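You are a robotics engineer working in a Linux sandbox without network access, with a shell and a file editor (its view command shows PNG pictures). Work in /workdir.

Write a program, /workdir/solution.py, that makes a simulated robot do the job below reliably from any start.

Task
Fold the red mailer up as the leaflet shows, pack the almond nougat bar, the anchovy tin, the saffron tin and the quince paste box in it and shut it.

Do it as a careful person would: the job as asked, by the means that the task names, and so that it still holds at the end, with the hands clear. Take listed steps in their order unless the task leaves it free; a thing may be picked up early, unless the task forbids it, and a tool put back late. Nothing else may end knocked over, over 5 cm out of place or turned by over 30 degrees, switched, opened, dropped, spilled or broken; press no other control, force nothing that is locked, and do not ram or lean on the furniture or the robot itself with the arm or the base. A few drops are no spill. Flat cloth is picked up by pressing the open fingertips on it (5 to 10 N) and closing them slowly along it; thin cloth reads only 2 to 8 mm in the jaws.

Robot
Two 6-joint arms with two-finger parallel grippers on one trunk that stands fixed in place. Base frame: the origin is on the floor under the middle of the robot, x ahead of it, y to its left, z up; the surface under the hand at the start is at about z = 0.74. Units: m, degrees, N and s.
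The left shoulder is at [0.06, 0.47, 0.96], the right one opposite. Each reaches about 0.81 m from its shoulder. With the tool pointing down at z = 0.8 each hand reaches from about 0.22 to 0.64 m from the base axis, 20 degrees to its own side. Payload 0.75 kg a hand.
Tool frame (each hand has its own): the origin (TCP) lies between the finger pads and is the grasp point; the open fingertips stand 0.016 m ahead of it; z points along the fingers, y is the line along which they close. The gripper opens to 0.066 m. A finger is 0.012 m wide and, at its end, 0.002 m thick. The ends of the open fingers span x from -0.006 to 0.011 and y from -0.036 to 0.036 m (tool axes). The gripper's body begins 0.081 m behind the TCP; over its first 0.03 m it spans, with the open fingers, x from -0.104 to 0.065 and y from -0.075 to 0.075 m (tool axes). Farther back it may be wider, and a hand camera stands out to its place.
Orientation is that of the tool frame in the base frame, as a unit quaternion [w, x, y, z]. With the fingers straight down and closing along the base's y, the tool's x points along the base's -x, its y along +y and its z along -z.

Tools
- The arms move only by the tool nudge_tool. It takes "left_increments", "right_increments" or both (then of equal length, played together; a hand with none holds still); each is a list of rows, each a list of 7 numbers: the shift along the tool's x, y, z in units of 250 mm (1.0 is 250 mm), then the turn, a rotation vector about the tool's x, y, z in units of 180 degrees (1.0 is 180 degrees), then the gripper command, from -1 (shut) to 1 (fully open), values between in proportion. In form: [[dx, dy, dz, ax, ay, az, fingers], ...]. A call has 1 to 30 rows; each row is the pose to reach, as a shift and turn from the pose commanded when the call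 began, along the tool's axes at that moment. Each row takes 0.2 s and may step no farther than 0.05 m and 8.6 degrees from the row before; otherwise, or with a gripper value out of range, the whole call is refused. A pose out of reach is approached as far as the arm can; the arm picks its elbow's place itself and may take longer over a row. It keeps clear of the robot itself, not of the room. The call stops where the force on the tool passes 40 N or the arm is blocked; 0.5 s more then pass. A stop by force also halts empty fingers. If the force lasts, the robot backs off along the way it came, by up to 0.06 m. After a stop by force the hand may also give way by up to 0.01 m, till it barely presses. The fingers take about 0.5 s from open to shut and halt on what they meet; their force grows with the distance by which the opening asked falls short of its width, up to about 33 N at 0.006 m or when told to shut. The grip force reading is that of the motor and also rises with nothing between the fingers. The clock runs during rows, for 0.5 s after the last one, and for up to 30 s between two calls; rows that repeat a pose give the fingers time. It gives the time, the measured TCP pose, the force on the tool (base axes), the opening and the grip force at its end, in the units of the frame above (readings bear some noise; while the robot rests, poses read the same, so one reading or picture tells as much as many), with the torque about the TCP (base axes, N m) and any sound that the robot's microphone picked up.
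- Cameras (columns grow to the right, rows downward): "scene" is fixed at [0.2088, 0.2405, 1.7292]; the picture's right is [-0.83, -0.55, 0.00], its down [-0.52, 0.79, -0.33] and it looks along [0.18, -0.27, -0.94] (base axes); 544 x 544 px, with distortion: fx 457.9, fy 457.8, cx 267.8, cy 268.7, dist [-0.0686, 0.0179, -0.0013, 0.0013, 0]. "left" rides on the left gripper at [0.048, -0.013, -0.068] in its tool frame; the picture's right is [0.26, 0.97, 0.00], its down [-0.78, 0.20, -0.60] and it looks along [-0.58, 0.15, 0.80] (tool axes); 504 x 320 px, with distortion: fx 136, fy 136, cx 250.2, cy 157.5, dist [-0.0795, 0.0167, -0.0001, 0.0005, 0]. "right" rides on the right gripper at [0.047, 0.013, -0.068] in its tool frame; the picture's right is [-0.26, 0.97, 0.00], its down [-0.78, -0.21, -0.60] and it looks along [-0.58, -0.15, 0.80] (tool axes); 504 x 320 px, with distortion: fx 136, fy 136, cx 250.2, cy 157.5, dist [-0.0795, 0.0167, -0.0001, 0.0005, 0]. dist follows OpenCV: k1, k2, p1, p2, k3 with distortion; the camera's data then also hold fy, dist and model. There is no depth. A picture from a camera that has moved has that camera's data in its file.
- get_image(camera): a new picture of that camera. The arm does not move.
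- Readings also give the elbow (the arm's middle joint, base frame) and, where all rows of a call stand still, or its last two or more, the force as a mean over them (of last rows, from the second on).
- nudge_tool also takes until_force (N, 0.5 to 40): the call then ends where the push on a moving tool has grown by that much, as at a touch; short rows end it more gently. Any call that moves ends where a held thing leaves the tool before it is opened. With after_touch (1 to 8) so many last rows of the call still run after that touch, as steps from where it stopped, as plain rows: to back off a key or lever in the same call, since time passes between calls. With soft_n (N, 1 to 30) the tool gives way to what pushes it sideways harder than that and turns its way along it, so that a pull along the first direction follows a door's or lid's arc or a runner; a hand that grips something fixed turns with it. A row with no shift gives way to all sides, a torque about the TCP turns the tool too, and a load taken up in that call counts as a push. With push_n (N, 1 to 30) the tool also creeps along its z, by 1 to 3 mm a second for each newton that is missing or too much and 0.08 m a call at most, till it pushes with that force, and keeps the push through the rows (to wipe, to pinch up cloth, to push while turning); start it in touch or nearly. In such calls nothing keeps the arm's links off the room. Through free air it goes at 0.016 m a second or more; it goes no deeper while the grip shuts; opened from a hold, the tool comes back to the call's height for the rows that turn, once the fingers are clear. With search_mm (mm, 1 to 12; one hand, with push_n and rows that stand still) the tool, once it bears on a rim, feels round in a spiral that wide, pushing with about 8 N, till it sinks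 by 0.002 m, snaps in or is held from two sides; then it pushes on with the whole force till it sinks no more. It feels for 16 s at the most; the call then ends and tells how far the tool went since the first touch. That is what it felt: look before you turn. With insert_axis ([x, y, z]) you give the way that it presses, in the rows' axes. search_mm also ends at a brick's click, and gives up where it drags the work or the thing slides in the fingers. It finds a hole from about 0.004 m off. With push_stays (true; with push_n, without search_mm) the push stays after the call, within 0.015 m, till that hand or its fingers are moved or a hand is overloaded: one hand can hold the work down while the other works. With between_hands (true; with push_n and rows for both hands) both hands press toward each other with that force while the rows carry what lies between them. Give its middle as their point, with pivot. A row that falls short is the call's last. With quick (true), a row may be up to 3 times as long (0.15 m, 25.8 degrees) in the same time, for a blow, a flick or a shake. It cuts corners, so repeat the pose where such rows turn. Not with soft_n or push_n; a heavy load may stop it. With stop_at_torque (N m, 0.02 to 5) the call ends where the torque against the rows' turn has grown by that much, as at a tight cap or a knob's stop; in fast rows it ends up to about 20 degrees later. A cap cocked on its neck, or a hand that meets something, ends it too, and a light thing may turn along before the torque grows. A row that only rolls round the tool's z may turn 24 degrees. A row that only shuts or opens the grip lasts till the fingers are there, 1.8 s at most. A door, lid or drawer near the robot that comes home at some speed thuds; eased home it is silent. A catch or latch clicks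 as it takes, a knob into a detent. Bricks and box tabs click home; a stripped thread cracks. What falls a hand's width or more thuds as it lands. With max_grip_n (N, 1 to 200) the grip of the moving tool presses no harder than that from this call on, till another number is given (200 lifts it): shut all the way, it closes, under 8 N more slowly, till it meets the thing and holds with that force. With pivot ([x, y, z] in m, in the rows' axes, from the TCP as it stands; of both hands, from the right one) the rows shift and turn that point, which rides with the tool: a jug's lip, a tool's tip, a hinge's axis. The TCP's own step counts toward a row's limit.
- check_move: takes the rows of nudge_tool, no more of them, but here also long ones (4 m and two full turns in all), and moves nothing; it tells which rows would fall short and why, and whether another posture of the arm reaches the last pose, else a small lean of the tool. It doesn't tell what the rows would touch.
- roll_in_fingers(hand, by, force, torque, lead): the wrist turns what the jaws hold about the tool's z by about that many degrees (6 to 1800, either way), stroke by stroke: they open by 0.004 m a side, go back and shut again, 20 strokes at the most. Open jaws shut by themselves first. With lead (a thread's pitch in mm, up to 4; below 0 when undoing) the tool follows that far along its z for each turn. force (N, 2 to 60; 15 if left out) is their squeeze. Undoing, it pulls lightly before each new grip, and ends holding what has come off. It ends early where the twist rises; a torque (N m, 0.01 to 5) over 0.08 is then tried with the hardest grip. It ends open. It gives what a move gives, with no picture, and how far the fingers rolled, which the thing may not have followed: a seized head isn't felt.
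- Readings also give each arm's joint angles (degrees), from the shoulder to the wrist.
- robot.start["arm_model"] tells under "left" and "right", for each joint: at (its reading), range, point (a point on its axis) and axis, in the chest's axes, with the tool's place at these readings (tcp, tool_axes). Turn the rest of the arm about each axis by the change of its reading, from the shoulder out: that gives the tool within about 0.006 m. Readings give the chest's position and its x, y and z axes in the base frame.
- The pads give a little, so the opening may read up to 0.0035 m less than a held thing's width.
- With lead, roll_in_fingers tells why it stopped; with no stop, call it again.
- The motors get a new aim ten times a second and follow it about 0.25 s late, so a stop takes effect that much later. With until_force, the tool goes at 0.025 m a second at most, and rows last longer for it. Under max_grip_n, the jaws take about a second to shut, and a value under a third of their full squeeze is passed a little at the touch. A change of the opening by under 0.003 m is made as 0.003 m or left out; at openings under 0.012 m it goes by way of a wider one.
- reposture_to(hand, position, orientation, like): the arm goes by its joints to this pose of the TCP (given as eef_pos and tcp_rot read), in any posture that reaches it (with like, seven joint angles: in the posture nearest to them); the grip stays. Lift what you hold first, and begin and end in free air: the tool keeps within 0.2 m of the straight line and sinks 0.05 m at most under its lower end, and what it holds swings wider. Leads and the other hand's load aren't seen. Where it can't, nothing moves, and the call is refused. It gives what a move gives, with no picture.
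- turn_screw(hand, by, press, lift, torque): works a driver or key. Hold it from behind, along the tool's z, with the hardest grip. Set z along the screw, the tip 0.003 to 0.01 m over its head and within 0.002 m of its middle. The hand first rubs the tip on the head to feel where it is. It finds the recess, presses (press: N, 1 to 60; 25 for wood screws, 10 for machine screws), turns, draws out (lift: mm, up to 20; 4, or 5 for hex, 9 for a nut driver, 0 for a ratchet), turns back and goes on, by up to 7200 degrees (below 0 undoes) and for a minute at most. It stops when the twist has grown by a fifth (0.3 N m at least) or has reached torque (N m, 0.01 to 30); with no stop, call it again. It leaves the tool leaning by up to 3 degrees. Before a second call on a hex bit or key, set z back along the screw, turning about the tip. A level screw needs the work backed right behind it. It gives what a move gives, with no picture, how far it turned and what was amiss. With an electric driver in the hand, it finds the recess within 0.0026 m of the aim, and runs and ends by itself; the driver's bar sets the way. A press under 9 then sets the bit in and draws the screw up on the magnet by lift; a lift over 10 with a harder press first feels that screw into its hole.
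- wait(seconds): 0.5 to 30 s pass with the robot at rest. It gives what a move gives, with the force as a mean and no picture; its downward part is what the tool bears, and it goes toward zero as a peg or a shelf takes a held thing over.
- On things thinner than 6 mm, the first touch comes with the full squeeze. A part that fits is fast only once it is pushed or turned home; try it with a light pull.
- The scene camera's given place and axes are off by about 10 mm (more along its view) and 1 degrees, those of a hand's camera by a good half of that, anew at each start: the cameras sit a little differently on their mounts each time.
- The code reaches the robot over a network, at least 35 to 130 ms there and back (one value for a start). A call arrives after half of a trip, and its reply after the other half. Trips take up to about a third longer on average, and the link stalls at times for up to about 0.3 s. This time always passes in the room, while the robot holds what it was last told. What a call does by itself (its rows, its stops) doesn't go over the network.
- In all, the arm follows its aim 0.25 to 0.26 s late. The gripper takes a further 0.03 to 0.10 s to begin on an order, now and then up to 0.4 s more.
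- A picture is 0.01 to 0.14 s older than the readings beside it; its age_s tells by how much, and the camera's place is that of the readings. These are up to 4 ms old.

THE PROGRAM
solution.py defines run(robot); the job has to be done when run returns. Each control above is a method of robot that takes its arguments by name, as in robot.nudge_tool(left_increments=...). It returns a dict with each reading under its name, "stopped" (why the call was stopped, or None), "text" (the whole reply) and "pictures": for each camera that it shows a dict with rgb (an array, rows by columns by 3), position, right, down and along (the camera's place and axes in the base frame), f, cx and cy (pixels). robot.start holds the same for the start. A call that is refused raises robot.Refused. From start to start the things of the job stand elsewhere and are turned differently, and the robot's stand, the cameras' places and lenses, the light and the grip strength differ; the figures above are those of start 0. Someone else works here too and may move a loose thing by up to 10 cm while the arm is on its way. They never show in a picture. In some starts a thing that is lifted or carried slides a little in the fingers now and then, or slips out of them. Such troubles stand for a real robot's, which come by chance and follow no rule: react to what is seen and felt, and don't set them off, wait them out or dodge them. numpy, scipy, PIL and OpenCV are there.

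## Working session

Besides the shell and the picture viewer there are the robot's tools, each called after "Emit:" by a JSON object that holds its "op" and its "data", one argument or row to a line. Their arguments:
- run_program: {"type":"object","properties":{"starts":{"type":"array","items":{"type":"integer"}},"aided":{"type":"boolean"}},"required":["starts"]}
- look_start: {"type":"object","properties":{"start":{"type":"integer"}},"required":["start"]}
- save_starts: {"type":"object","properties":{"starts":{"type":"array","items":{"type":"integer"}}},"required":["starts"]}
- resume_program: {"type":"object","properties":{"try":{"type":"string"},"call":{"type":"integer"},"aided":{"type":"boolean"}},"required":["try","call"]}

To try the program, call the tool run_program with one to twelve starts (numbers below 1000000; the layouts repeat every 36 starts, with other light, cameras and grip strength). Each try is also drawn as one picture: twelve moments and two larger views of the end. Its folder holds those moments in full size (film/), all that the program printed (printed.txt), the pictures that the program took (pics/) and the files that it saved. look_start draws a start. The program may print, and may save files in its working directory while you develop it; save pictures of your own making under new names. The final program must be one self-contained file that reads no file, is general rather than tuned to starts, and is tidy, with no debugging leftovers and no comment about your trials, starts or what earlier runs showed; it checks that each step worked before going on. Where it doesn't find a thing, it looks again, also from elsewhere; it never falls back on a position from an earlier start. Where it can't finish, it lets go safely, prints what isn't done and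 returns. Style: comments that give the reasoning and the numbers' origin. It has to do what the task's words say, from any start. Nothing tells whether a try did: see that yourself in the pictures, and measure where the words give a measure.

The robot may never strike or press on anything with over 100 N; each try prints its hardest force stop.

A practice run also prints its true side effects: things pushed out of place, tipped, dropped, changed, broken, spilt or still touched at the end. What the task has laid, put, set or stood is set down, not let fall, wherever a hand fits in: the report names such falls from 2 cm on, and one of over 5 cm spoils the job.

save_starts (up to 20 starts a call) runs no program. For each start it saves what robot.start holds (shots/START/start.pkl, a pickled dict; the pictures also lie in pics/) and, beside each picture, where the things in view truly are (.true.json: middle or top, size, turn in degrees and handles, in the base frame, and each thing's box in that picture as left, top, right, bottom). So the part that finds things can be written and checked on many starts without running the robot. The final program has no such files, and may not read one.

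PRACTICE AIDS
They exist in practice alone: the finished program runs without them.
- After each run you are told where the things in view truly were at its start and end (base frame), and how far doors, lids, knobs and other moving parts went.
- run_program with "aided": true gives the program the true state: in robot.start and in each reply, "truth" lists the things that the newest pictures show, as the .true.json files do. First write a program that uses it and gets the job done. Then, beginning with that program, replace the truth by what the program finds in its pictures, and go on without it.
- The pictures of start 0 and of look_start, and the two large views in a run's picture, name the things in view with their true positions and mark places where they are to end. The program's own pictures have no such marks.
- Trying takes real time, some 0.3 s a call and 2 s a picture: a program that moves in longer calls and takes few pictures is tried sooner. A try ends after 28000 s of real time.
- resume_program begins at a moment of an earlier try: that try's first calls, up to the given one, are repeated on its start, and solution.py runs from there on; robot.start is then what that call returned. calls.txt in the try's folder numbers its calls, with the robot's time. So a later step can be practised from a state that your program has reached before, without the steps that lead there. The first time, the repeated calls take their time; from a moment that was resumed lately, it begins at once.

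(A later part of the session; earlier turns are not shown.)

```bash
cd /workdir && ls runs/061_start275 runs/061_start275/pics | head -40 && sed -n 1,160p runs/061_start275/calls.txt | paste -sd' ' | cut -c1-4000
```

```text
runs/061_start275:
calls.txt
film
film.png
pics
printed.txt
solution.py

runs/061_start275/pics:
000_left.json
000_left.png
000_right.json
000_right.png
000_scene.json
000_scene.png
006_left.json
006_left.png
008_left.json
008_left.png
011_left.json
011_left.png
013_left.json
013_left.png
016_left.json
016_left.png
018_left.json
018_left.png
021_left.json
021_left.png
024_left.json
024_left.png
028_right.json
028_right.png
031_right.json
031_right.png
034_right.json
034_right.png
037_right.json
037_right.png
039_right.json
1 2.8 s nudge_tool 2 3.7 s reposture_to 3 6.3 s nudge_tool 4 7.2 s reposture_to 5 7.4 s get_image 6 10.6 s nudge_tool 7 10.8 s get_image 8 14.7 s nudge_tool 9 14.8 s get_image 10 18.6 s nudge_tool 11 18.7 s get_image 12 23.4 s nudge_tool 13 23.5 s get_image 14 28.1 s nudge_tool 15 28.2 s get_image 16 32.1 s nudge_tool 17 32.3 s get_image 18 39.4 s nudge_tool 19 39.6 s get_image 20 42.9 s nudge_tool 21 46.6 s nudge_tool 22 46.7 s get_image 23 52.6 s nudge_tool 24 52.8 s get_image 25 58.7 s nudge_tool 26 58.9 s get_image 27 64.5 s nudge_tool 28 64.7 s get_image 29 68.8 s nudge_tool 30 68.9 s get_image 31 72.5 s nudge_tool 32 72.7 s get_image 33 78.7 s nudge_tool 34 78.9 s get_image 35 84.3 s nudge_tool 36 84.5 s get_image 37 88.7 s nudge_tool 38 88.8 s get_image 39 90.9 s nudge_tool 40 91.1 s get_image 41 93.6 s nudge_tool 42 93.7 s get_image 43 97.3 s nudge_tool 44 107.1 s nudge_tool 45 108.2 s nudge_tool 46 108.3 s get_image 47 108.5 s get_image 48 111.2 s nudge_tool 49 114.3 s nudge_tool 50 116.2 s nudge_tool 51 117.7 s nudge_tool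 52 117.8 s get_image 53 119.3 s nudge_tool 54 121.0 s nudge_tool 55 121.9 s nudge_tool 56 123.2 s nudge_tool 57 124.2 s nudge_tool 58 126.5 s nudge_tool 59 133.2 s nudge_tool 60 135.0 s nudge_tool 61 135.2 s get_image 62 137.2 s nudge_tool 63 141.2 s reposture_to 64 142.5 s nudge_tool 65 143.9 s nudge_tool 66 145.6 s nudge_tool 67 147.7 s nudge_tool 68 149.5 s nudge_tool 69 151.1 s nudge_tool 70 154.8 s nudge_tool 71 160.9 s nudge_tool 72 163.2 s nudge_tool 73 188.8 s wait 74 191.9 s nudge_tool 75 194.4 s nudge_tool 76 199.7 s nudge_tool 77 201.5 s nudge_tool 78 201.7 s get_image 79 201.9 s get_image 80 207.6 s reposture_to 81 208.7 s nudge_tool 82 210.9 s nudge_tool 83 211.1 s get_image 84 213.7 s nudge_tool 85 214.8 s nudge_tool 86 216.2 s nudge_tool 87 218.9 s nudge_tool 88 221.3 s nudge_tool 89 222.4 s nudge_tool 90 223.3 s reposture_to 91 227.2 s nudge_tool 92 228.1 s reposture_to 93 228.2 s get_image 94 228.4 s get_image 95 235.3 s nudge_tool 96 237.6 s nudge_tool 97 237.8 s get_image 98 239.8 s nudge_tool 99 240.6 s nudge_tool 100 243.1 s nudge_tool 101 245.1 s nudge_tool 102 246.8 s nudge_tool 103 249.5 s nudge_tool 104 253.1 s nudge_tool 105 253.3 s get_image 106 253.5 s get_image 107 260.4 s nudge_tool 108 260.5 s get_image 109 260.7 s get_image 110 267.6 s nudge_tool 111 267.8 s get_image 112 268.0 s get_image 113 275.5 s nudge_tool 114 278.2 s nudge_tool 115 279.3 s nudge_tool 116 280.3 s nudge_tool 117 282.0 s nudge_tool 118 282.1 s get_image 119 282.3 s get_image 120 290.3 s nudge_tool 121 290.4 s get_image 122 290.6 s get_image 123 298.8 s nudge_tool 124 299.0 s get_image 125 299.2 s get_image 126 307.9 s nudge_tool 127 310.6 s nudge_tool 128 311.6 s nudge_tool 129 312.7 s nudge_tool 130 314.3 s nudge_tool 131 314.5 s get_image 132 314.7 s get_image 133 323.1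 s nudge_tool 134 323.2 s get_image 135 323.4 s get_image 136 331.5 s nudge_tool 137 331.6 s get_image 138 331.9 s get_image 139 340.7 s nudge_tool 140 343.3 s nudge_tool 141 344.4 s nudge_tool 142 345.4 s nudge_tool 143 347.1 s nudge_tool 144 347.3 s get_image 145 347.5 s get_image 146 356.4 s nudge_tool 147 356.5 s get_image 148 356.7 s get_image 149 364.8 s nudge_tool 150 364.9 s get_image 151 365.1 s get_image 152 373.2 s nudge_tool 153 375.9 s nudge_tool 154 377.0 s nudge_tool 155 378.1 s nudge_tool 156 381.6 s nudge_tool
```

View /workdir/runs/061_start275/film.png

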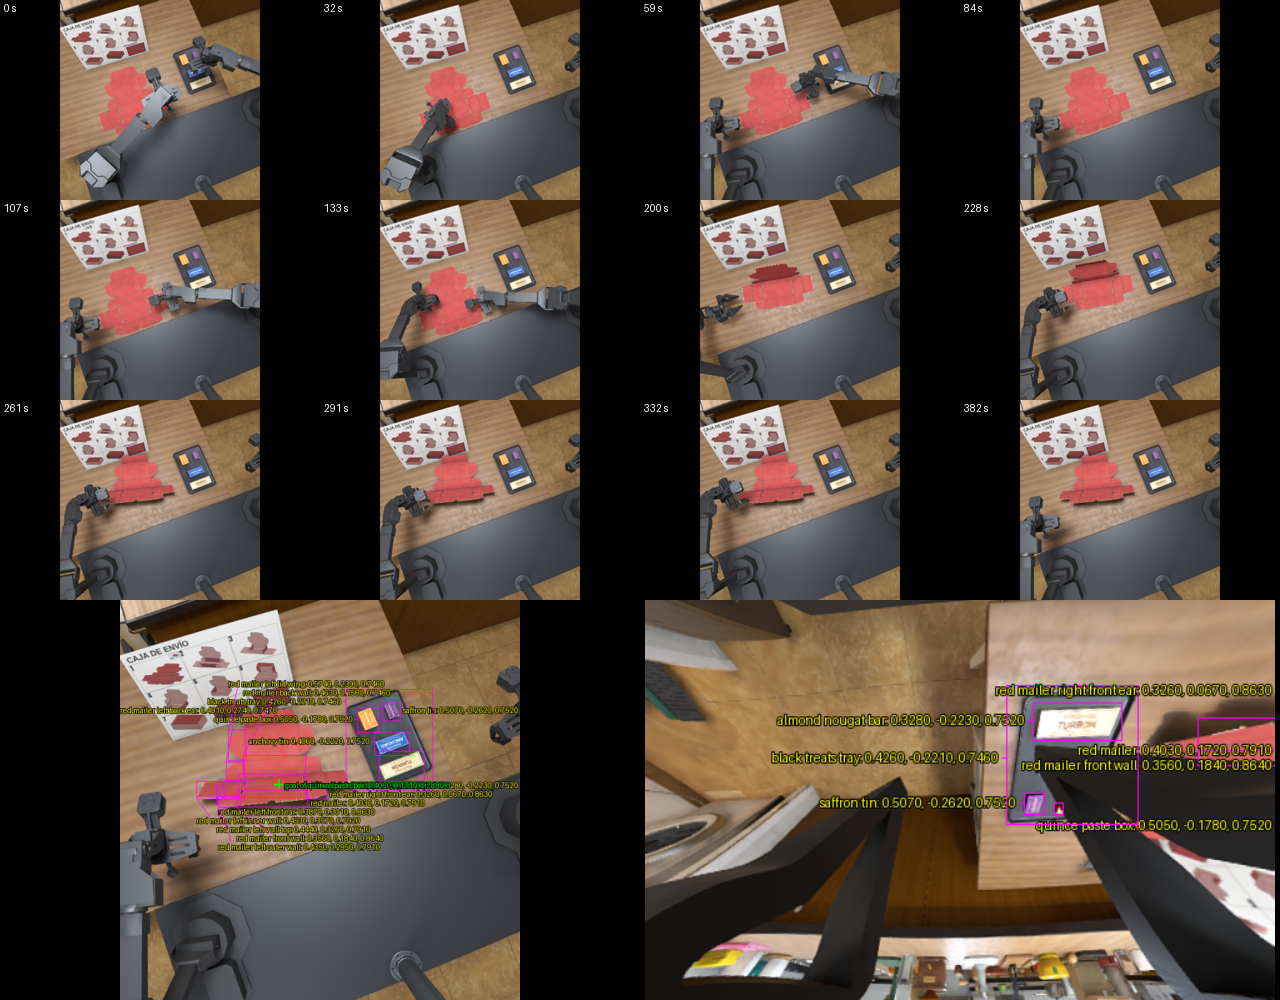

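```bash
cd /workdir && sed -n 1,290p p/70_fold.py
```

```text
# ---------------------------------------------------------------- folding
# The board's creases keep about 0.6 of a bend beyond 12 degrees, so a panel that is to stay
# square has to be bent nearly double.

OPEN = 0.066
SIDES = {"left": 1, "right": -1}
WALLS = {"back": 1, "front": -1}
RIM_HEIGHT = 60.6   # mm: top of a finished side wall
HOME = 90, 80, 99.5     # the angles of its three creases


def pad(side, opening=OPEN):
    """The end of one finger's pad, in tool axes."""
    return TIP + Y * side * opening / 2


def jaws(opening):
    """The gripper command for an opening (m)."""
    return float(np.clip(2 * opening / OPEN - 1, -1, 1))


class Folder(Watcher):
    """The single moves that fold the mailer. Each ends with a look at what it has done."""

    def __init__(self, robot):
        super().__init__(robot)
        self.holding = None     # the place at which the right hand presses the mailer down
        self.locked = set()     # the sides whose tabs are home
        self.rolling = None     # the side that is being locked
        self.clicked = set()    # the sides whose tabs were heard to click

    def at(self, place, R, point, fingers=None):
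        """Way point that puts the tool's `point` at `place` (mm), with both place and R in mailer axes."""
        R = self.mailer.axes @ R
        return self.mailer.point(*place) - R @ point, R, fingers

    def felt(self, arm, point):
        """Where the tool's `point` is, in mailer axes (mm)."""
        p, R = self.where(arm)
        return self.mailer.axes.T @ (p + R @ point - self.mailer.point(0, 0, 0)) / MM

    def check_clamp(self, panel):
        """Jaws shut on the board read 1.8 mm, empty ones 0."""
        if not 0.0007 < self.reply["left_grip_width"] < 0.005:
            raise Failed(f"the {panel} isn't between the fingers")

    def survey(self, folds=None, moved=0.005):
        """Look at the mailer from the left, without turning the wrist over; again if it is found elsewhere."""
        arm, flipped = self.left, self.left.aim[4] < 0
        for again in range(3):
            before = self.mailer.place.copy()
            middle = self.mailer.point(0, 0, 0).clip(vec(0.36, -0.1, 0), vec(0.44, 0.3, 1)) + Z * 0.02 * again
            # From right beside it the lid would be seen edge on. A second try is judged from elsewhere.
            front = (0.0, -0.035)[(self.tries + again) % 2] * np.sign(cosd(before[2]))
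            if flipped:
                p, R = middle + vec(front, 0.22, 0.15), tool_frame(vec(0.05, -1, -0.3), -X)
            else:
                p, R = middle + vec(front, 0.18, 0.16), tool_frame(vec(0.1, -0.5, -1), X)
            self.travel({arm: (p, R, 1)}, flipped)
            self.look([arm, None], folds, moved, anywhere=True)
            if self.agreement > 0.5 and np.linalg.norm((self.mailer.place - before)[:2]) < 0.03:
                return
            self.let_up()
            moved = 0.015
        if self.agreement < 0.4:
            raise Failed("the mailer wasn't found")

    def check(self, spreads, moved=0.005):
        """See what a move has done, starting from what it was meant to do."""
        self.mailer.folds.update(self.outcomes[0])
        self.survey(spreads, moved)

    def press(self, arm, p, R, force):
        """Bring the fingertips down on what lies at this pose, and press with this force."""
        self.go(arm, [(p + Z * 0.012, R, None)], hold=0)
        pushes = [(*arm.pressing(p, R, push), None) for push in (force * Z / 2, force)]
        self.go(arm, [(p + Z * 0.001, R, None), *pushes], step=0.004)

    def hold_down(self):
        """Press the right fingertips on the flap or rim next to them, so that the mailer can't slide or turn."""
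        if self.holding is not None and np.abs((self.mailer.place - self.holding) / vec(0.012, 0.012, 6)).max() < 1:
            return
        self.let_up()
        arm, side = self.right, "right" if cosd(self.mailer.place[2]) > 0 else "left"
        s = SIDES[side]
        out = self.mailer.axes @ Y * s
        if side in self.locked:
            # The hand keeps away from the lid, and its wide side is turned outward to leave room for
            # the other hand. The rim is right over the floor's edge, so the push is a little inward.
            spot, roll, least, opening, force = vec(-26, s * 96, RIM_HEIGHT), -1, 25, 0.052, -24 * Z - 4 * out
        else:
            spot, roll, least, opening, force = vec(0, s * 185, CARD / MM), 1, 5, OPEN, -14 * Z
        for tilt in range(least, 56, 5):
            hand = tool_frame(-Y * s * sind(tilt) - Z * cosd(tilt), X * s * roll)
            pose = lambda: self.at(spot, hand, TIP + X * 0.003 * roll)[:2]
            if all(arm.within_reach(pose()[0] + Z * height, pose()[1]) for height in (-0.015, 0.05)):
                break
        p, R = pose()
        self.travel({arm: (p + Z * 0.08 + out * 0.03, R, jaws(opening))})
        self.go(arm, [(p + Z * 0.035 + out * 0.01, R, None)], hold=0)
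        self.look([arm, None], moved=0.003)
        self.holding = self.mailer.place.copy()
        self.press(arm, *pose(), force)

    def let_up(self):
        if self.holding is not None:
            arm, self.holding = self.right, None
            p, R = self.where(arm)
            self.go(arm, [(p + Z * 0.008, R, None)], step=0.006, hold=0)
            self.go(arm, [(p + Z * 0.07 - R[:, 2] * 0.06, R, None)], hold=0)
            self.park(arm)

    def drag(self, *places):
        """Slide the mailer through these places: by its front wall, or, while that lies flat,
        with the open fingertips pressed on its floor."""
        arm, wall, turn = self.left, self.mailer.folds["front"] > 60, places[-1][2] - self.mailer.place[2]
        s = np.sign(cosd(self.mailer.place[2]))
        self.let_up()

        def pose(place):
            # Where the mailer is too far off, the hand takes it nearer to the arm's side and slants.
            mailer = Mailer(*place)
            if wall:
                spot, R = (-60, 22 * s * slant, 36), about(X, -17 * s * slant) @ tool_frame(-Z + X * 0.03, X * roll)
            else:
                spot, R = (25 - 22 * slant, 0, CARD / MM), about(Y, -15 * slant) @ tool_frame(-Z, Y * roll)
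            return mailer.point(*spot) - mailer.axes @ R @ TIP, mailer.axes @ R

        # Of the two ways to hold the hand, take the one that keeps the wrist's roll in its range.
        for slant, roll in ((slant, roll) for slant in range(3) for roll in (1, -1)):
            if all(arm.within_reach(*pose(place)) for place in (self.mailer.place, *places)):
                p, R = pose(self.mailer.place)
                if abs(arm.posture(p, R)[5] + np.radians(turn) / 2) < np.pi / 2 and arm.within_reach(p + Z * 0.11, R):
                    break
        else:
            raise Failed("the mailer is out of reach")
        back = X * (0.002 if wall else 0.01)
        over = lambda: vec(*pose(self.mailer.place)[0][:2], TABLE + 0.146) - self.mailer.axes @ back
        self.travel({arm: (over() + vec(0, 0.24, 0.04), R, 0.2 if wall else 1)})
        self.go(arm, [(over(), None, None)])
        self.look([arm])
        p, R = pose(self.mailer.place)
        path = []
        for start, end in zip((self.mailer.place, *places), places):
            count = 4 + int(max(np.linalg.norm((end - start)[:2]) / 0.012, abs(end[2] - start[2]) / 4.5))
            path += [pose(start + (end - start) * part) for part in np.sin(np.linspace(0, np.pi / 2, count)) ** 2]
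        self.go(arm, [(p + Z * 0.05, R, None)], hold=0)
        if wall:
            self.go(arm, [(p, R, None), (p, R, -0.3), (p, R, -0.7), (p, R, -1)], hold=2)
            self.check_clamp("front wall")
            self.go(arm, [(*step, None) for step in path], hold=2)
        else:
            self.press(arm, p, R, -Z * 8)
            self.go(arm, [(*arm.pressing(*step, -Z * 8), None) for step in path], hold=2)
        self.mailer.place = places[-1].copy()
        p, R = self.where(arm)
        self.go(arm, [(p, R, -0.7), (p, R, -0.3)] if wall else [(p + Z * 0.008, R, None)], step=0.006, hold=1)
        self.go(arm, [(p + Z * 0.05, R, None), (over(), R, None), (over() + vec(0, 0.2, 0.03), R, None)], hold=0)
        self.survey(moved=0.015)

    def peel(self, edge, inward, radius, force=5):
        """Lift a flat flap by 60 degrees: push a fingertip against its cut edge, and carry that up by friction."""
        arm, R, point = self.left, tool_frame(inward * sind(18) - Z * cosd(18), -inward), pad(1)
        at = lambda ahead, z: self.at(edge + inward * ahead + Z * z, R, point, 1)
        height = lambda: self.felt(arm, point)[2]
        self.travel({arm: at(-50, 140)})
        self.go(arm, [at(-15, 50)])
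        self.look([arm])
        # The edge is only 2.6 mm high, so the table is felt for first, and then met again lightly:
        # a fingertip that presses on it sticks.
        self.go(arm, [at(-5, 14)], hold=0)
        self.go(arm, [at(-4, 6), at(-4, -0.8)], step=0.005)
        table = height()
        self.go(arm, [at(-4, 10)], hold=0)
        self.go(arm, [at(-4, table + 2.5)], step=0.004)
        low = 2 * table + 2.9 - height()
        self.go(arm, [at(-4, low)], step=0.002)
        # Pushing with the waist joint alone leaves the height as it is.
        way = unit(np.cross(Z, at(0, 0)[0] - arm.shoulder))
        way *= np.sign(way @ self.mailer.axes @ inward)
        pushing = lambda ahead, z, push: (*arm.pressing(*at(ahead, z)[:2], push, point), 1)
        for _ in range(3):
            self.go(arm, [pushing(-4, low, way * (force + 1))], step=0.003)
            if (self.felt(arm, point) - edge) @ inward > -1.2:
                break
            low += 0.4
        arc = [pushing(radius * (1 - cosd(a)), table + radius * sind(a), force * (way * cosd(a) - Z * sind(a) / 2))
               for a in range(4, 61, 4)]
        self.go(arm, arc, step=0.003, hold=0)
        return R

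    def lift_ear(self, wall):
        """Bend a flat wall's left ear up, so that the fingers can get under it."""
        arm, ear, x = self.left, f"left {wall} ear", WALLS[wall] * 80
        R = self.peel(vec(x, 149.7, 0), -Y, 55)
        self.go(arm, [self.at(vec(x, 158, 60), R, pad(1)), self.at(vec(x, 165, 75), R, pad(1))], step=0.015)
        self.mailer.folds[ear] = 25
        self.expect({ear: 2})
        self.look([arm], {ear: 15})

    def fold_wall(self, wall, place):
        """Clamp a wall's raised left ear and turn the wall over, while the table bears the floor.

        Once the wall stands, the mailer is carried along to `place`."""
        arm, ear, k = self.left, f"left {wall} ear", WALLS[wall]
        start, grip = self.mailer.place.copy(), tool_frame(-Y * cosd(20) - X * k * sind(20), -Z * k)
        first = self.mailer.folds[wall] if self.mailer.folds[wall] > 10 else 0

        def holding(angle, fingers=-1.0, carried=1.0):
            # The ear's own crease is bent so that the gripper's body stays off the table.
            bend = np.interp(angle, (0, 30, 60, 90, 120, 135, 157), (52, 48, 30, 5, -3, -18, -33))
            mailer = self.mailer.copy(**{wall: angle, ear: bend})
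            mailer.place = start + (place - start) * carried
            p, R = mailer.on_panel(ear, (k * 92, 112, -1.3 * (fingers > -1)), grip)
            return p - R @ pad(k, OPEN * (1 + fingers) / 2) + Z * 0.003 * sind(angle) ** 2, R, fingers

        p, R, _ = holding(first, 0.3, 0)
        out = self.mailer.axes @ Y
        under = 0.005 * (R[:, 1] * k if first else -Z)
        here = arm.pose(arm.aim)[0]
        self.go(arm, [(here + out * 0.05 + Z * (0.1 if here[2] < TABLE + 0.12 else 0), None, None)], hold=0)
        self.travel({arm: (p + out * 0.09 + Z * 0.13, holding(max(first, 15), 0.3, 0)[1], 0.3)}, flipped=True)
        self.go(arm, [(p + out * 0.055 + under, R, None)], hold=0)
        self.go(arm, [(p + out * 0.02 + under, R, None), (p, R, None)], step=0.012, hold=0)
        self.go(arm, [holding(first, fingers, 0) for fingers in (0, -0.3, -0.6, -0.9, -1)], hold=2)
        self.check_clamp(ear)
        self.let_up()
        self.expect({wall: 86, ear: 3}, *({wall: angle, ear: 20} for angle in (60, 35, 5)))
        angles = np.linspace(first, 120, 13)[1:]
        self.go(arm, [holding(a, carried=np.clip((i - 3) / 5, 0, 1)) for i, a in enumerate(angles)], hold=0)
        self.mailer.place = place.copy()
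        # The crease ends at 148 degrees, and the soft arm needs 9 more to get it there.
        self.go(arm, [holding(135), holding(157)])
        self.reply = self.robot.wait(seconds=25)    # a crease that is held goes on setting
        self.go(arm, [holding(a) for a in (135, 120, 100, 90)], hold=0)
        p, R, _ = holding(85)
        self.go(arm, [(p, R, -0.8), (p, R, -0.4), (p - R[:, 2] * 0.05 + Z * 0.02, R, None)], step=0.015, hold=0)
        self.check({wall: 8, ear: 10, f"right {wall} ear": 8}, 0.015)

    def crease(self, panel):
        """Fold an ear or a wing from the side: sweep it round with one fingertip, then pinch it to its wall.

        The fingertip starts low and far from the crease, or it would push the wall over instead."""
        arm, (wall, (_, y), (_, s), _) = self.left, PANELS[panel]
        k = WALLS.get(wall, 1)
        # Where on the blank the fingertips are (mm) and how far the hand dips, at the sweep's start
        # and end: as low as the table and the other panels leave room for.
        heights, dips, radius = {"back": ((87, 98), (27, 20), 42), "front": ((81, 87), (32, 28), 42),
                                 "lid": ((152, 160), (15, 15), 34)}[wall]
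        # A wall is left a little beyond upright; the lid stays as it is.
        rest, give = (87, 1) if wall in WALLS else (self.mailer.folds[wall], 0)
        finger = -s * k     # with the gripper's wide side up, this one is nearer to the box's middle

        def at(out, inside, opening, force=np.zeros(3), lean=0.0):
            height, dip = (np.interp(-out, (-20, 10), ends) for ends in (heights, dips))
            grip = tool_frame(-Y * s * cosd(dip) - X * k * sind(dip), -Z * s * k)
            mailer = self.mailer.copy(**{wall: rest + give * lean})
            p, R = mailer.on_panel(wall, (k * height, y + s * out, inside), grip)
            point = pad(finger, opening * MM)
            return *arm.pressing(p - R @ point, R, R @ grip.T @ force, point), jaws(opening * MM)

        def around(angle, gap, force=0.0, lean=0.0):
            r = np.interp(angle, (80, 140), (radius, 24))
            out, inside = r * cosd(angle) + 2 * sind(angle), r * sind(angle) - 2 * cosd(angle)
            push = force * vec(0, -s * sind(angle), max(0, cosd(angle)))
            return at(out, inside, max(inside, radius * (angle < 91)) + gap, push, lean)

        # The finger's back is a wedge of 25 degrees, so it has to start that much behind the panel.
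        behind = min(self.mailer.folds[panel] - 35, 30)
        outside = at(75, radius * sind(behind) - 3, 20)
        p, R, _ = outside
        self.travel({arm: (p + Z * 0.06 - R[:, 2] * 0.03, R, jaws(0.02))}, flipped=True)
        self.expect(*({panel: angle} for angle in (92, 62, 35, 5)))
        self.go(arm, [outside, at(radius + 4, radius * sind(behind) - 3, 20)], step=0.02, hold=0)
        self.go(arm, [around(a, 12, 2.5 * np.clip(a / 60, 0, 1)) for a in np.linspace(behind + 10, 90, 9)], hold=0)
        # From here on the other finger backs the wall. A wing has to be left between 85 degrees, or it lands
        # on the rim, and 98, or it blocks the tuck flap. The right one bends farther under the same pinch.
        pinch = around(150, {"left wing": -7, "right wing": -5.5}.get(panel, -4), lean=6)
        self.go(arm, [around(a, 4, 3) for a in (100, 110, 120, 130, 140)] + [pinch], hold=3)
        self.reply = self.robot.wait(seconds=2)
        # It stays there while the jaws open, so that the wall is left as upright as its crease allows.
        self.go(arm, [around(a, 0, lean=8) for a in (140, 125, 110, 95)], step=0.015)
        self.go(arm, [at(0, radius, radius + 10), at(25, radius, radius + 10), at(75, radius, radius + 10)], step=0.015)
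        self.check({panel: 12, wall: 5 if give else 8})

    def at_flap(self, side, finger, y, z, tilt, opening=66, inside=0.0):
        """Way point for a side flap: the outer (1) or inner (-1) fingertip at y and z (mm), the fingers tilted inward.
```

```bash
cd /workdir && cat > sheet.py <<'E'
import sys,glob,cv2,numpy as np,os
run=sys.argv[1]; lo,hi=int(sys.argv[2]),int(sys.argv[3]); cams=sys.argv[4].split(',') if len(sys.argv)>4 else ['left','right','scene']
fs=[f for f in sorted(glob.glob(f'/workdir/runs/{run}/pics/*.png')) if lo<=int(os.path.basename(f).split('_')[0])<=hi and os.path.basename(f).split('_')[1][:-4] in cams]
ims=[]
for f in fs:
    im=cv2.imread(f)
    if 'scene' in f: im=im[60:405,:]; 
    im=cv2.resize(im,(504,320)); cv2.putText(im,os.path.basename(f)[:-4],(5,20),0,0.7,(0,255,0),2); ims.append(im)
while len(ims)%3: ims.append(np.zeros_like(ims[0]))
cv2.imwrite('/workdir/v/a.png',np.vstack([np.hstack(ims[i:i+3]) for i in range(0,len(ims),3)])); print([os.path.basename(f) for f in fs])
E
ls runs/061_start275/pics | grep png | paste -sd' '; ls runs/061_start275/film; cat runs/061_start275/pics/006_left.json | head -40
```

```text
000_left.png 000_right.png 000_scene.png 006_left.png 008_left.png 011_left.png 013_left.png 016_left.png 018_left.png 021_left.png 024_left.png 028_right.png 031_right.png 034_right.png 037_right.png 039_right.png 042_right.png 045_right.png 048_scene.png 050_right.png 053_right.png 055_right.png 061_right.png 062_scene.png 068_left.png 079_left.png 101_left.png 102_scene.png 106_left.png 118_left.png 119_scene.png 122_left.png 131_left.png 133_scene.png 135_left.png 136_scene.png 138_left.png 139_scene.png 145_left.png 147_scene.png 149_left.png 150_scene.png 152_left.png 153_scene.png 159_left.png 160_scene.png 162_left.png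 163_scene.png 165_left.png 166_scene.png 172_left.png 173_scene.png 175_left.png 176_scene.png 178_left.png 179_scene.png
00_0s.png
01_32s.png
02_59s.png
03_84s.png
04_107s.png
05_133s.png
06_200s.png
07_228s.png
08_261s.png
09_291s.png
10_332s.png
11_382s.png
{"position": [0.2508, 0.2203, 1.0107], "right": [-0.1702, 0.9853, -0.0072], "down": [0.786, 0.1402, 0.602], "along": [0.5943, 0.0968, -0.7985], "f": 136.0, "cx": 250.2, "cy": 157.5, "fy": 136.0, "dist": [-0.0795, 0.0167, -0.0001, 0.0005, 0], "model": "radial", "age_s": 0.025}
```

```bash
cd /workdir && python3 sheet.py 061_start275 100 139
```

```text
['101_left.png', '102_scene.png', '106_left.png', '118_left.png', '119_scene.png', '122_left.png', '131_left.png', '133_scene.png', '135_left.png', '136_scene.png', '138_left.png', '139_scene.png']
```

View /workdir/v/a.png

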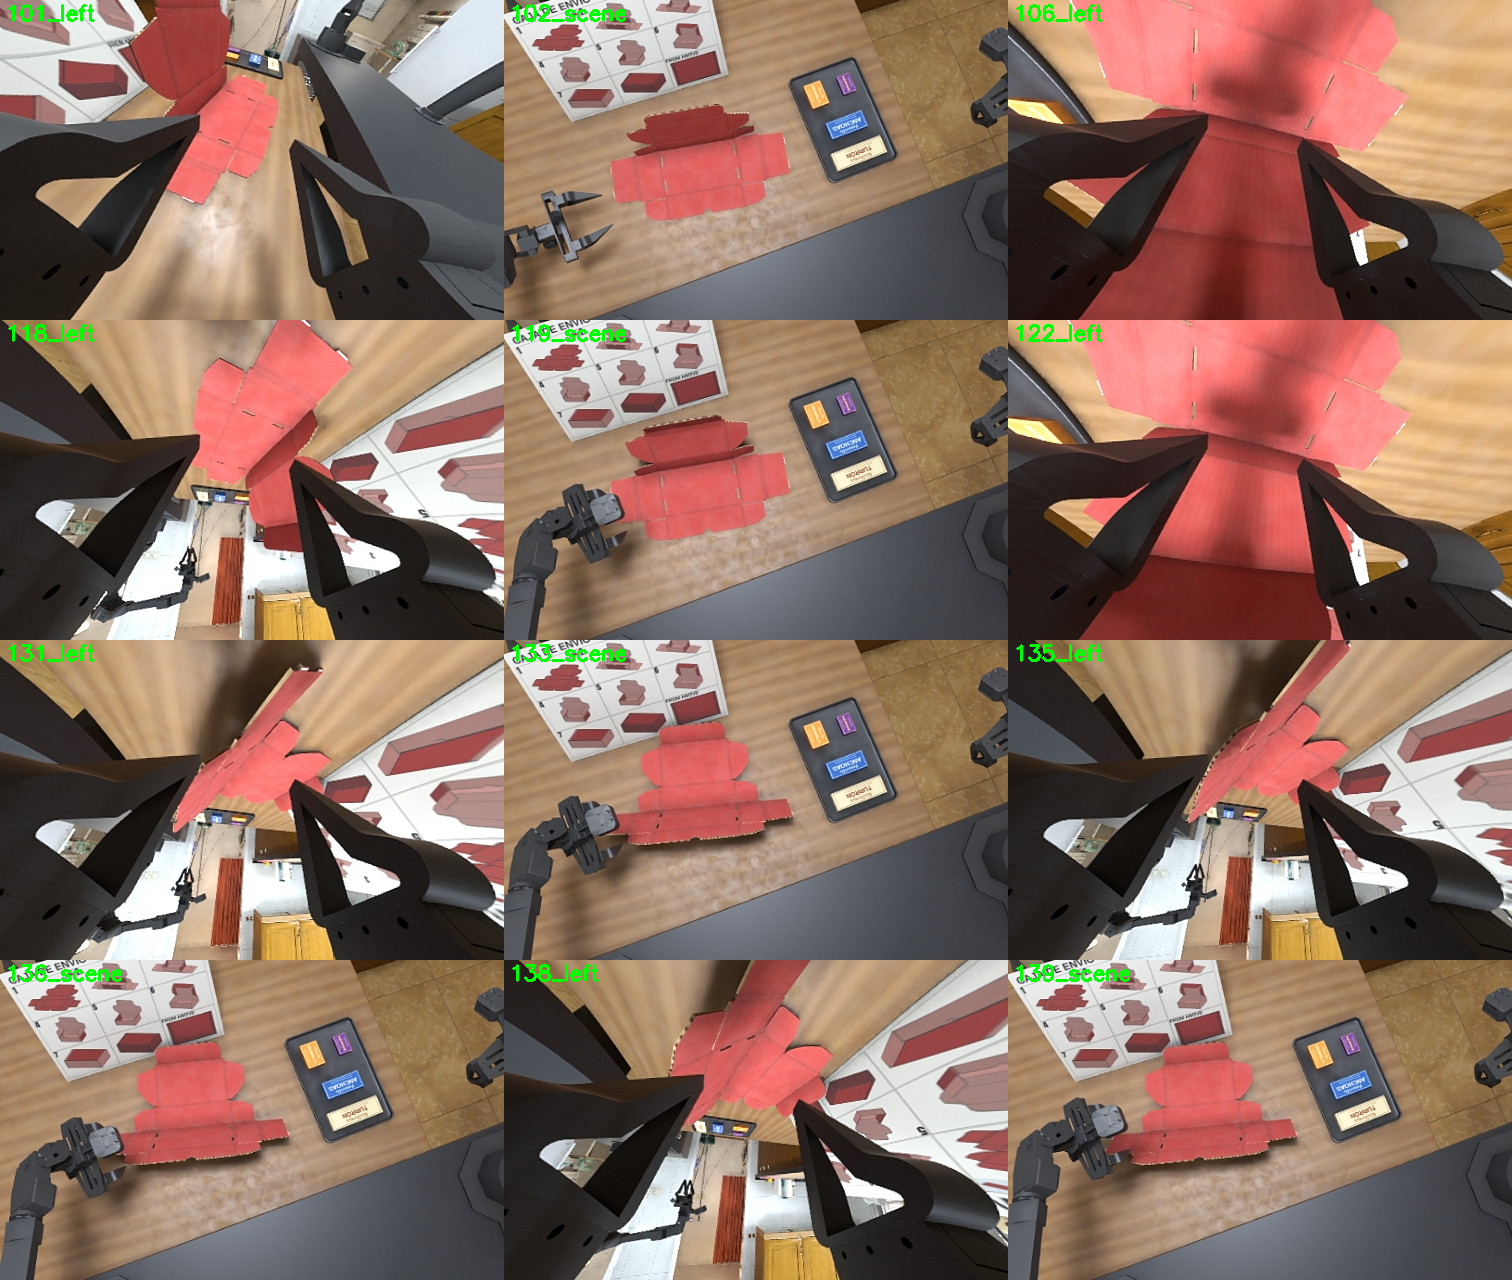

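```bash
cd /workdir && diff -r p_057 p_061 | head -150; ls runs/060_start1029/pics | head -8; ls runs/060_start1029/film runs/059_start1029/film; ls runs/061_start276/pics | grep png | paste -sd' '; ls runs/061_start281/pics | grep png | paste -sd' '
```

```text
diff -r p_057/55_items.py p_061/55_items.py
93c93
<         inside = cv2.blur(turned(colour), (2 * length - 1, 2 * width - 1))
---
>         inside, strips = (cv2.blur(turned(colour), (cells, 2 * width - 1)) for cells in (2 * length - 1, 3))
94a95,97
>         # The colour has to reach to both ends, or the tray's edge could pass for one of them.
>         tips = np.minimum(np.roll(strips, length - 3, 1), np.roll(strips, 3 - length, 1))
>         score *= np.clip(0.85 + tips / 2, 0, 1)
diff -r p_057/70_fold.py p_061/70_fold.py
278,280c278,280
<         # From here on the other finger backs the wall. A wing is pinched flatter: short of square,
<         # it would land on the rim.
<         pinch = around(150, -4 if give else -7, lean=6)
---
>         # From here on the other finger backs the wall. A wing has to be left between 85 degrees, or it lands
>         # on the rim, and 98, or it blocks the tuck flap. The right one bends farther under the same pinch.
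>         pinch = around(150, {"left wing": -7, "right wing": -5.5}.get(panel, -4), lean=6)
419c419,428
<     def shut_lid(self):
---
>     def at_lid(self, panel, flat, lid, tuck, tilt, opening, force=np.zeros(3), off=0):
>         """Way point for the front fingertip on the tuck flap, or the rear one on the lid; or `off` mm from there."""
>         # Far back the hand also leans to the left, for its reach.
>         leaning = about(X, np.interp(lid, (-50, 20), (-28, 0)))
>         R = self.mailer.axes @ leaning @ tool_frame(X * sind(tilt) - Z * cosd(tilt), X)
>         p = self.mailer.copy(lid=lid, tuck=tuck).on_panel(panel, (flat, 10, -1.3 - off), R)[0]
>         point = pad(-1 if panel == "tuck" else 1, opening * MM)
>         return *self.left.pressing(p - R @ point, R, self.mailer.axes @ force, point), jaws(opening * MM)
> 
>     def tuck_in(self):
422,423c431
<         Halfway the other fingertip meets the lid, so that the two pushes all but cancel; it then
<         presses the lid home."""
---
>         Halfway the other fingertip meets the lid, so that the two pushes all but cancel."""
426,433d433
<         def at(panel, flat, lid, tuck, tilt, opening, force=np.zeros(3), off=0):
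<             # Far back the hand also leans to the left, for its reach.
<             leaning = about(X, np.interp(lid, (-50, 20), (-28, 0)))
<             R = self.mailer.axes @ leaning @ tool_frame(X * sind(tilt) - Z * cosd(tilt), X)
<             p = self.mailer.copy(lid=lid, tuck=tuck).on_panel(panel, (flat, 10, -1.3 - off), R)[0]
<             point = pad(-1 if panel == "tuck" else 1, opening * MM)
<             return *arm.pressing(p - R @ point, R, self.mailer.axes @ force, point), jaws(opening * MM)
< 
438c438,439
<             return at("tuck", 261.6, lid, tuck, np.interp(lid, (10, 42, 75), (0, -8, 25)), 44, force * pushing, off)
---
>             tilt = np.interp(lid, (10, 42, 75), (0, -8, 25))
>             return self.at_lid("tuck", 261.6, lid, tuck, tilt, 44, force * pushing, off)
443d443
<         on_lid = lambda lid, tilt, opening, force, off=0: at("lid", 184, lid, 0, tilt, opening, -Z * force, off)
453,458c453,479
<         # The tuck flap's edge clears the front wall from 102 degrees on.
<         entering = [steer(angle, 112) for angle in (63, 68, 73)]
<         self.go(arm, onward((28, 102), (42, 106), (50, 109), (58, 111)) + entering, step=0.008)
<         self.go(arm, [on_lid(74, 22, 54, 5), on_lid(76, 14, 66, 5), on_lid(83, 6, 66, 6), on_lid(90, -3, 66, 7)],
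<                 step=0.004)
<         self.go(arm, [on_lid(90, -3, 66, 14)], step=0.004, hold=3)
---
>         # The flap's edge clears the front wall from 106 degrees on. If it is stiff it lands on the rim,
>         # and the fingertip stays 76 mm up instead of 62. Then it is lifted and bent farther.
>         for way, bend in ((onward((28, 102), (42, 106), (50, 109), (58, 111)), 112),
>                           ([steer(52, 112), steer(46, 118), steer(52, 122), steer(58, 124)], 122)):
>             self.go(arm, way + [steer(angle, bend) for angle in (63, 68, 73)], step=0.008)
>             if self.felt(arm, pad(-1, 0.044))[2] < 71:
>                 return
>         raise Failed("the tuck flap doesn't go in")
> 
>     def shut_lid(self):
>         """Press the lid home with the rear fingertip, and hold it there while its crease sets."""
>         arm, lid = self.left, self.mailer.folds["lid"]
> 
>         def on_lid(angle, tilt, opening, force, off=0):
>             return self.at_lid("lid", 184, angle, 0, tilt, opening, -Z * force, off)
> 
>         if lid < 76:
>             self.tuck_in()
>             way = [on_lid(74, 22, 54, 5), on_lid(76, 14, 66, 5), on_lid(83, 6, 66, 6)]
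>         else:
>             self.travel({arm: on_lid(90, -3, 66, 0, 120)})
>             self.go(arm, [on_lid(90, -3, 66, 0, 30)], hold=0)
>             way = []
>         self.expect(*({"lid": angle, "tuck": 88} for angle in (90, 70, 45, 20)))
>         self.go(arm, way + [on_lid(90, -3, 66, 7)], step=0.004)
>         self.go(arm, [on_lid(90, -3, 66, 14)], step=0.004)
>         self.reply = self.robot.wait(seconds=10)
diff -r p_057/80_pack.py p_061/80_pack.py
156c156,159
<         if arm is self.left:    # it keeps in front of the open lid
---
>         # Both hands have to keep off the open lid.
>         if arm is self.right and not self.in_mailer(thing.foot):
>             self.park(arm)
>         if arm is self.left:
173c176
<             if abs(turn) > 15 or np.linalg.norm((seen.foot - thing.foot)[:2]) > 0.007:
---
>             if abs(turn) > 15 or np.linalg.norm((seen.foot - thing.foot)[:2]) > (0.007 if self.tries < 4 else 0.015):
diff -r p_057/90_job.py p_061/90_job.py
130c130,131
<         yield "shutting the lid", folds["lid"] > 85, self.close_up
---
>         # A shut lid is seen at 90 to 96 degrees. One that is seen a little short of that is pressed twice more.
>         yield "shutting the lid", folds["lid"] > (90 if self.tries < 3 else 86), self.close_up
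506_right.json
506_right.png
507_scene.json
507_scene.png
513_left.json
513_left.png
514_scene.json
514_scene.png
runs/059_start1029/film:
00_0s.png
01_75s.png
02_120s.png
03_217s.png
04_357s.png
05_522s.png
06_583s.png
07_733s.png
08_818s.png
09_1006s.png
10_1099s.png
11_1183s.png

runs/060_start1029/film:
00_0s.png
01_50s.png
02_87s.png
03_152s.png
04_255s.png
05_417s.png
06_592s.png
07_823s.png
08_1016s.png
09_1043s.png
10_1070s.png
11_1111s.png
000_left.png 000_right.png 000_scene.png 006_left.png 008_left.png 011_left.png 013_left.png 016_left.png 018_left.png 021_left.png 024_left.png 028_right.png 031_right.png 034_right.png 037_right.png 039_right.png 042_right.png 045_right.png 048_scene.png 050_right.png 053_right.png 055_right.png 061_left.png 071_left.png 072_scene.png 076_left.png 085_left.png 086_scene.png 090_left.png 099_left.png 100_scene.png 103_right.png 104_scene.png 110_left.png 120_left.png 141_left.png 142_scene.png 145_left.png 146_scene.png 149_left.png 150_scene.png 157_left.png 158_scene.png 161_left.png 162_scene.png 165_left.png 166_scene.png 173_left.png 174_scene.png 177_left.png 178_scene.png 181_left.png 182_scene.png 188_left.png 189_scene.png 191_left.png 192_scene.png 194_left.png 195_scene.png
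000_left.png 000_right.png 000_scene.png 006_left.png 008_left.png 011_left.png 013_left.png 016_left.png 018_left.png 021_left.png 024_left.png 028_right.png 031_right.png 034_right.png 036_right.png 039_right.png 041_right.png 044_right.png 047_scene.png 049_right.png 052_right.png 054_right.png 060_left.png 070_left.png 071_scene.png 075_left.png 085_left.png 086_scene.png 090_left.png 099_left.png 100_scene.png 103_right.png 104_scene.png 110_left.png 120_left.png 140_left.png 141_scene.png 145_left.png 156_left.png 157_scene.png 160_left.png 169_left.png 170_scene.png 172_left.png 173_scene.png 175_left.png 176_scene.png 181_left.png 182_scene.png 184_left.png 185_scene.png 187_left.png 188_scene.png 193_left.png 194_scene.png 196_left.png 197_scene.png 199_left.png 200_scene.png 206_left.png 207_scene.png 209_left.png 210_scene.png 212_left.png 213_scene.png
```

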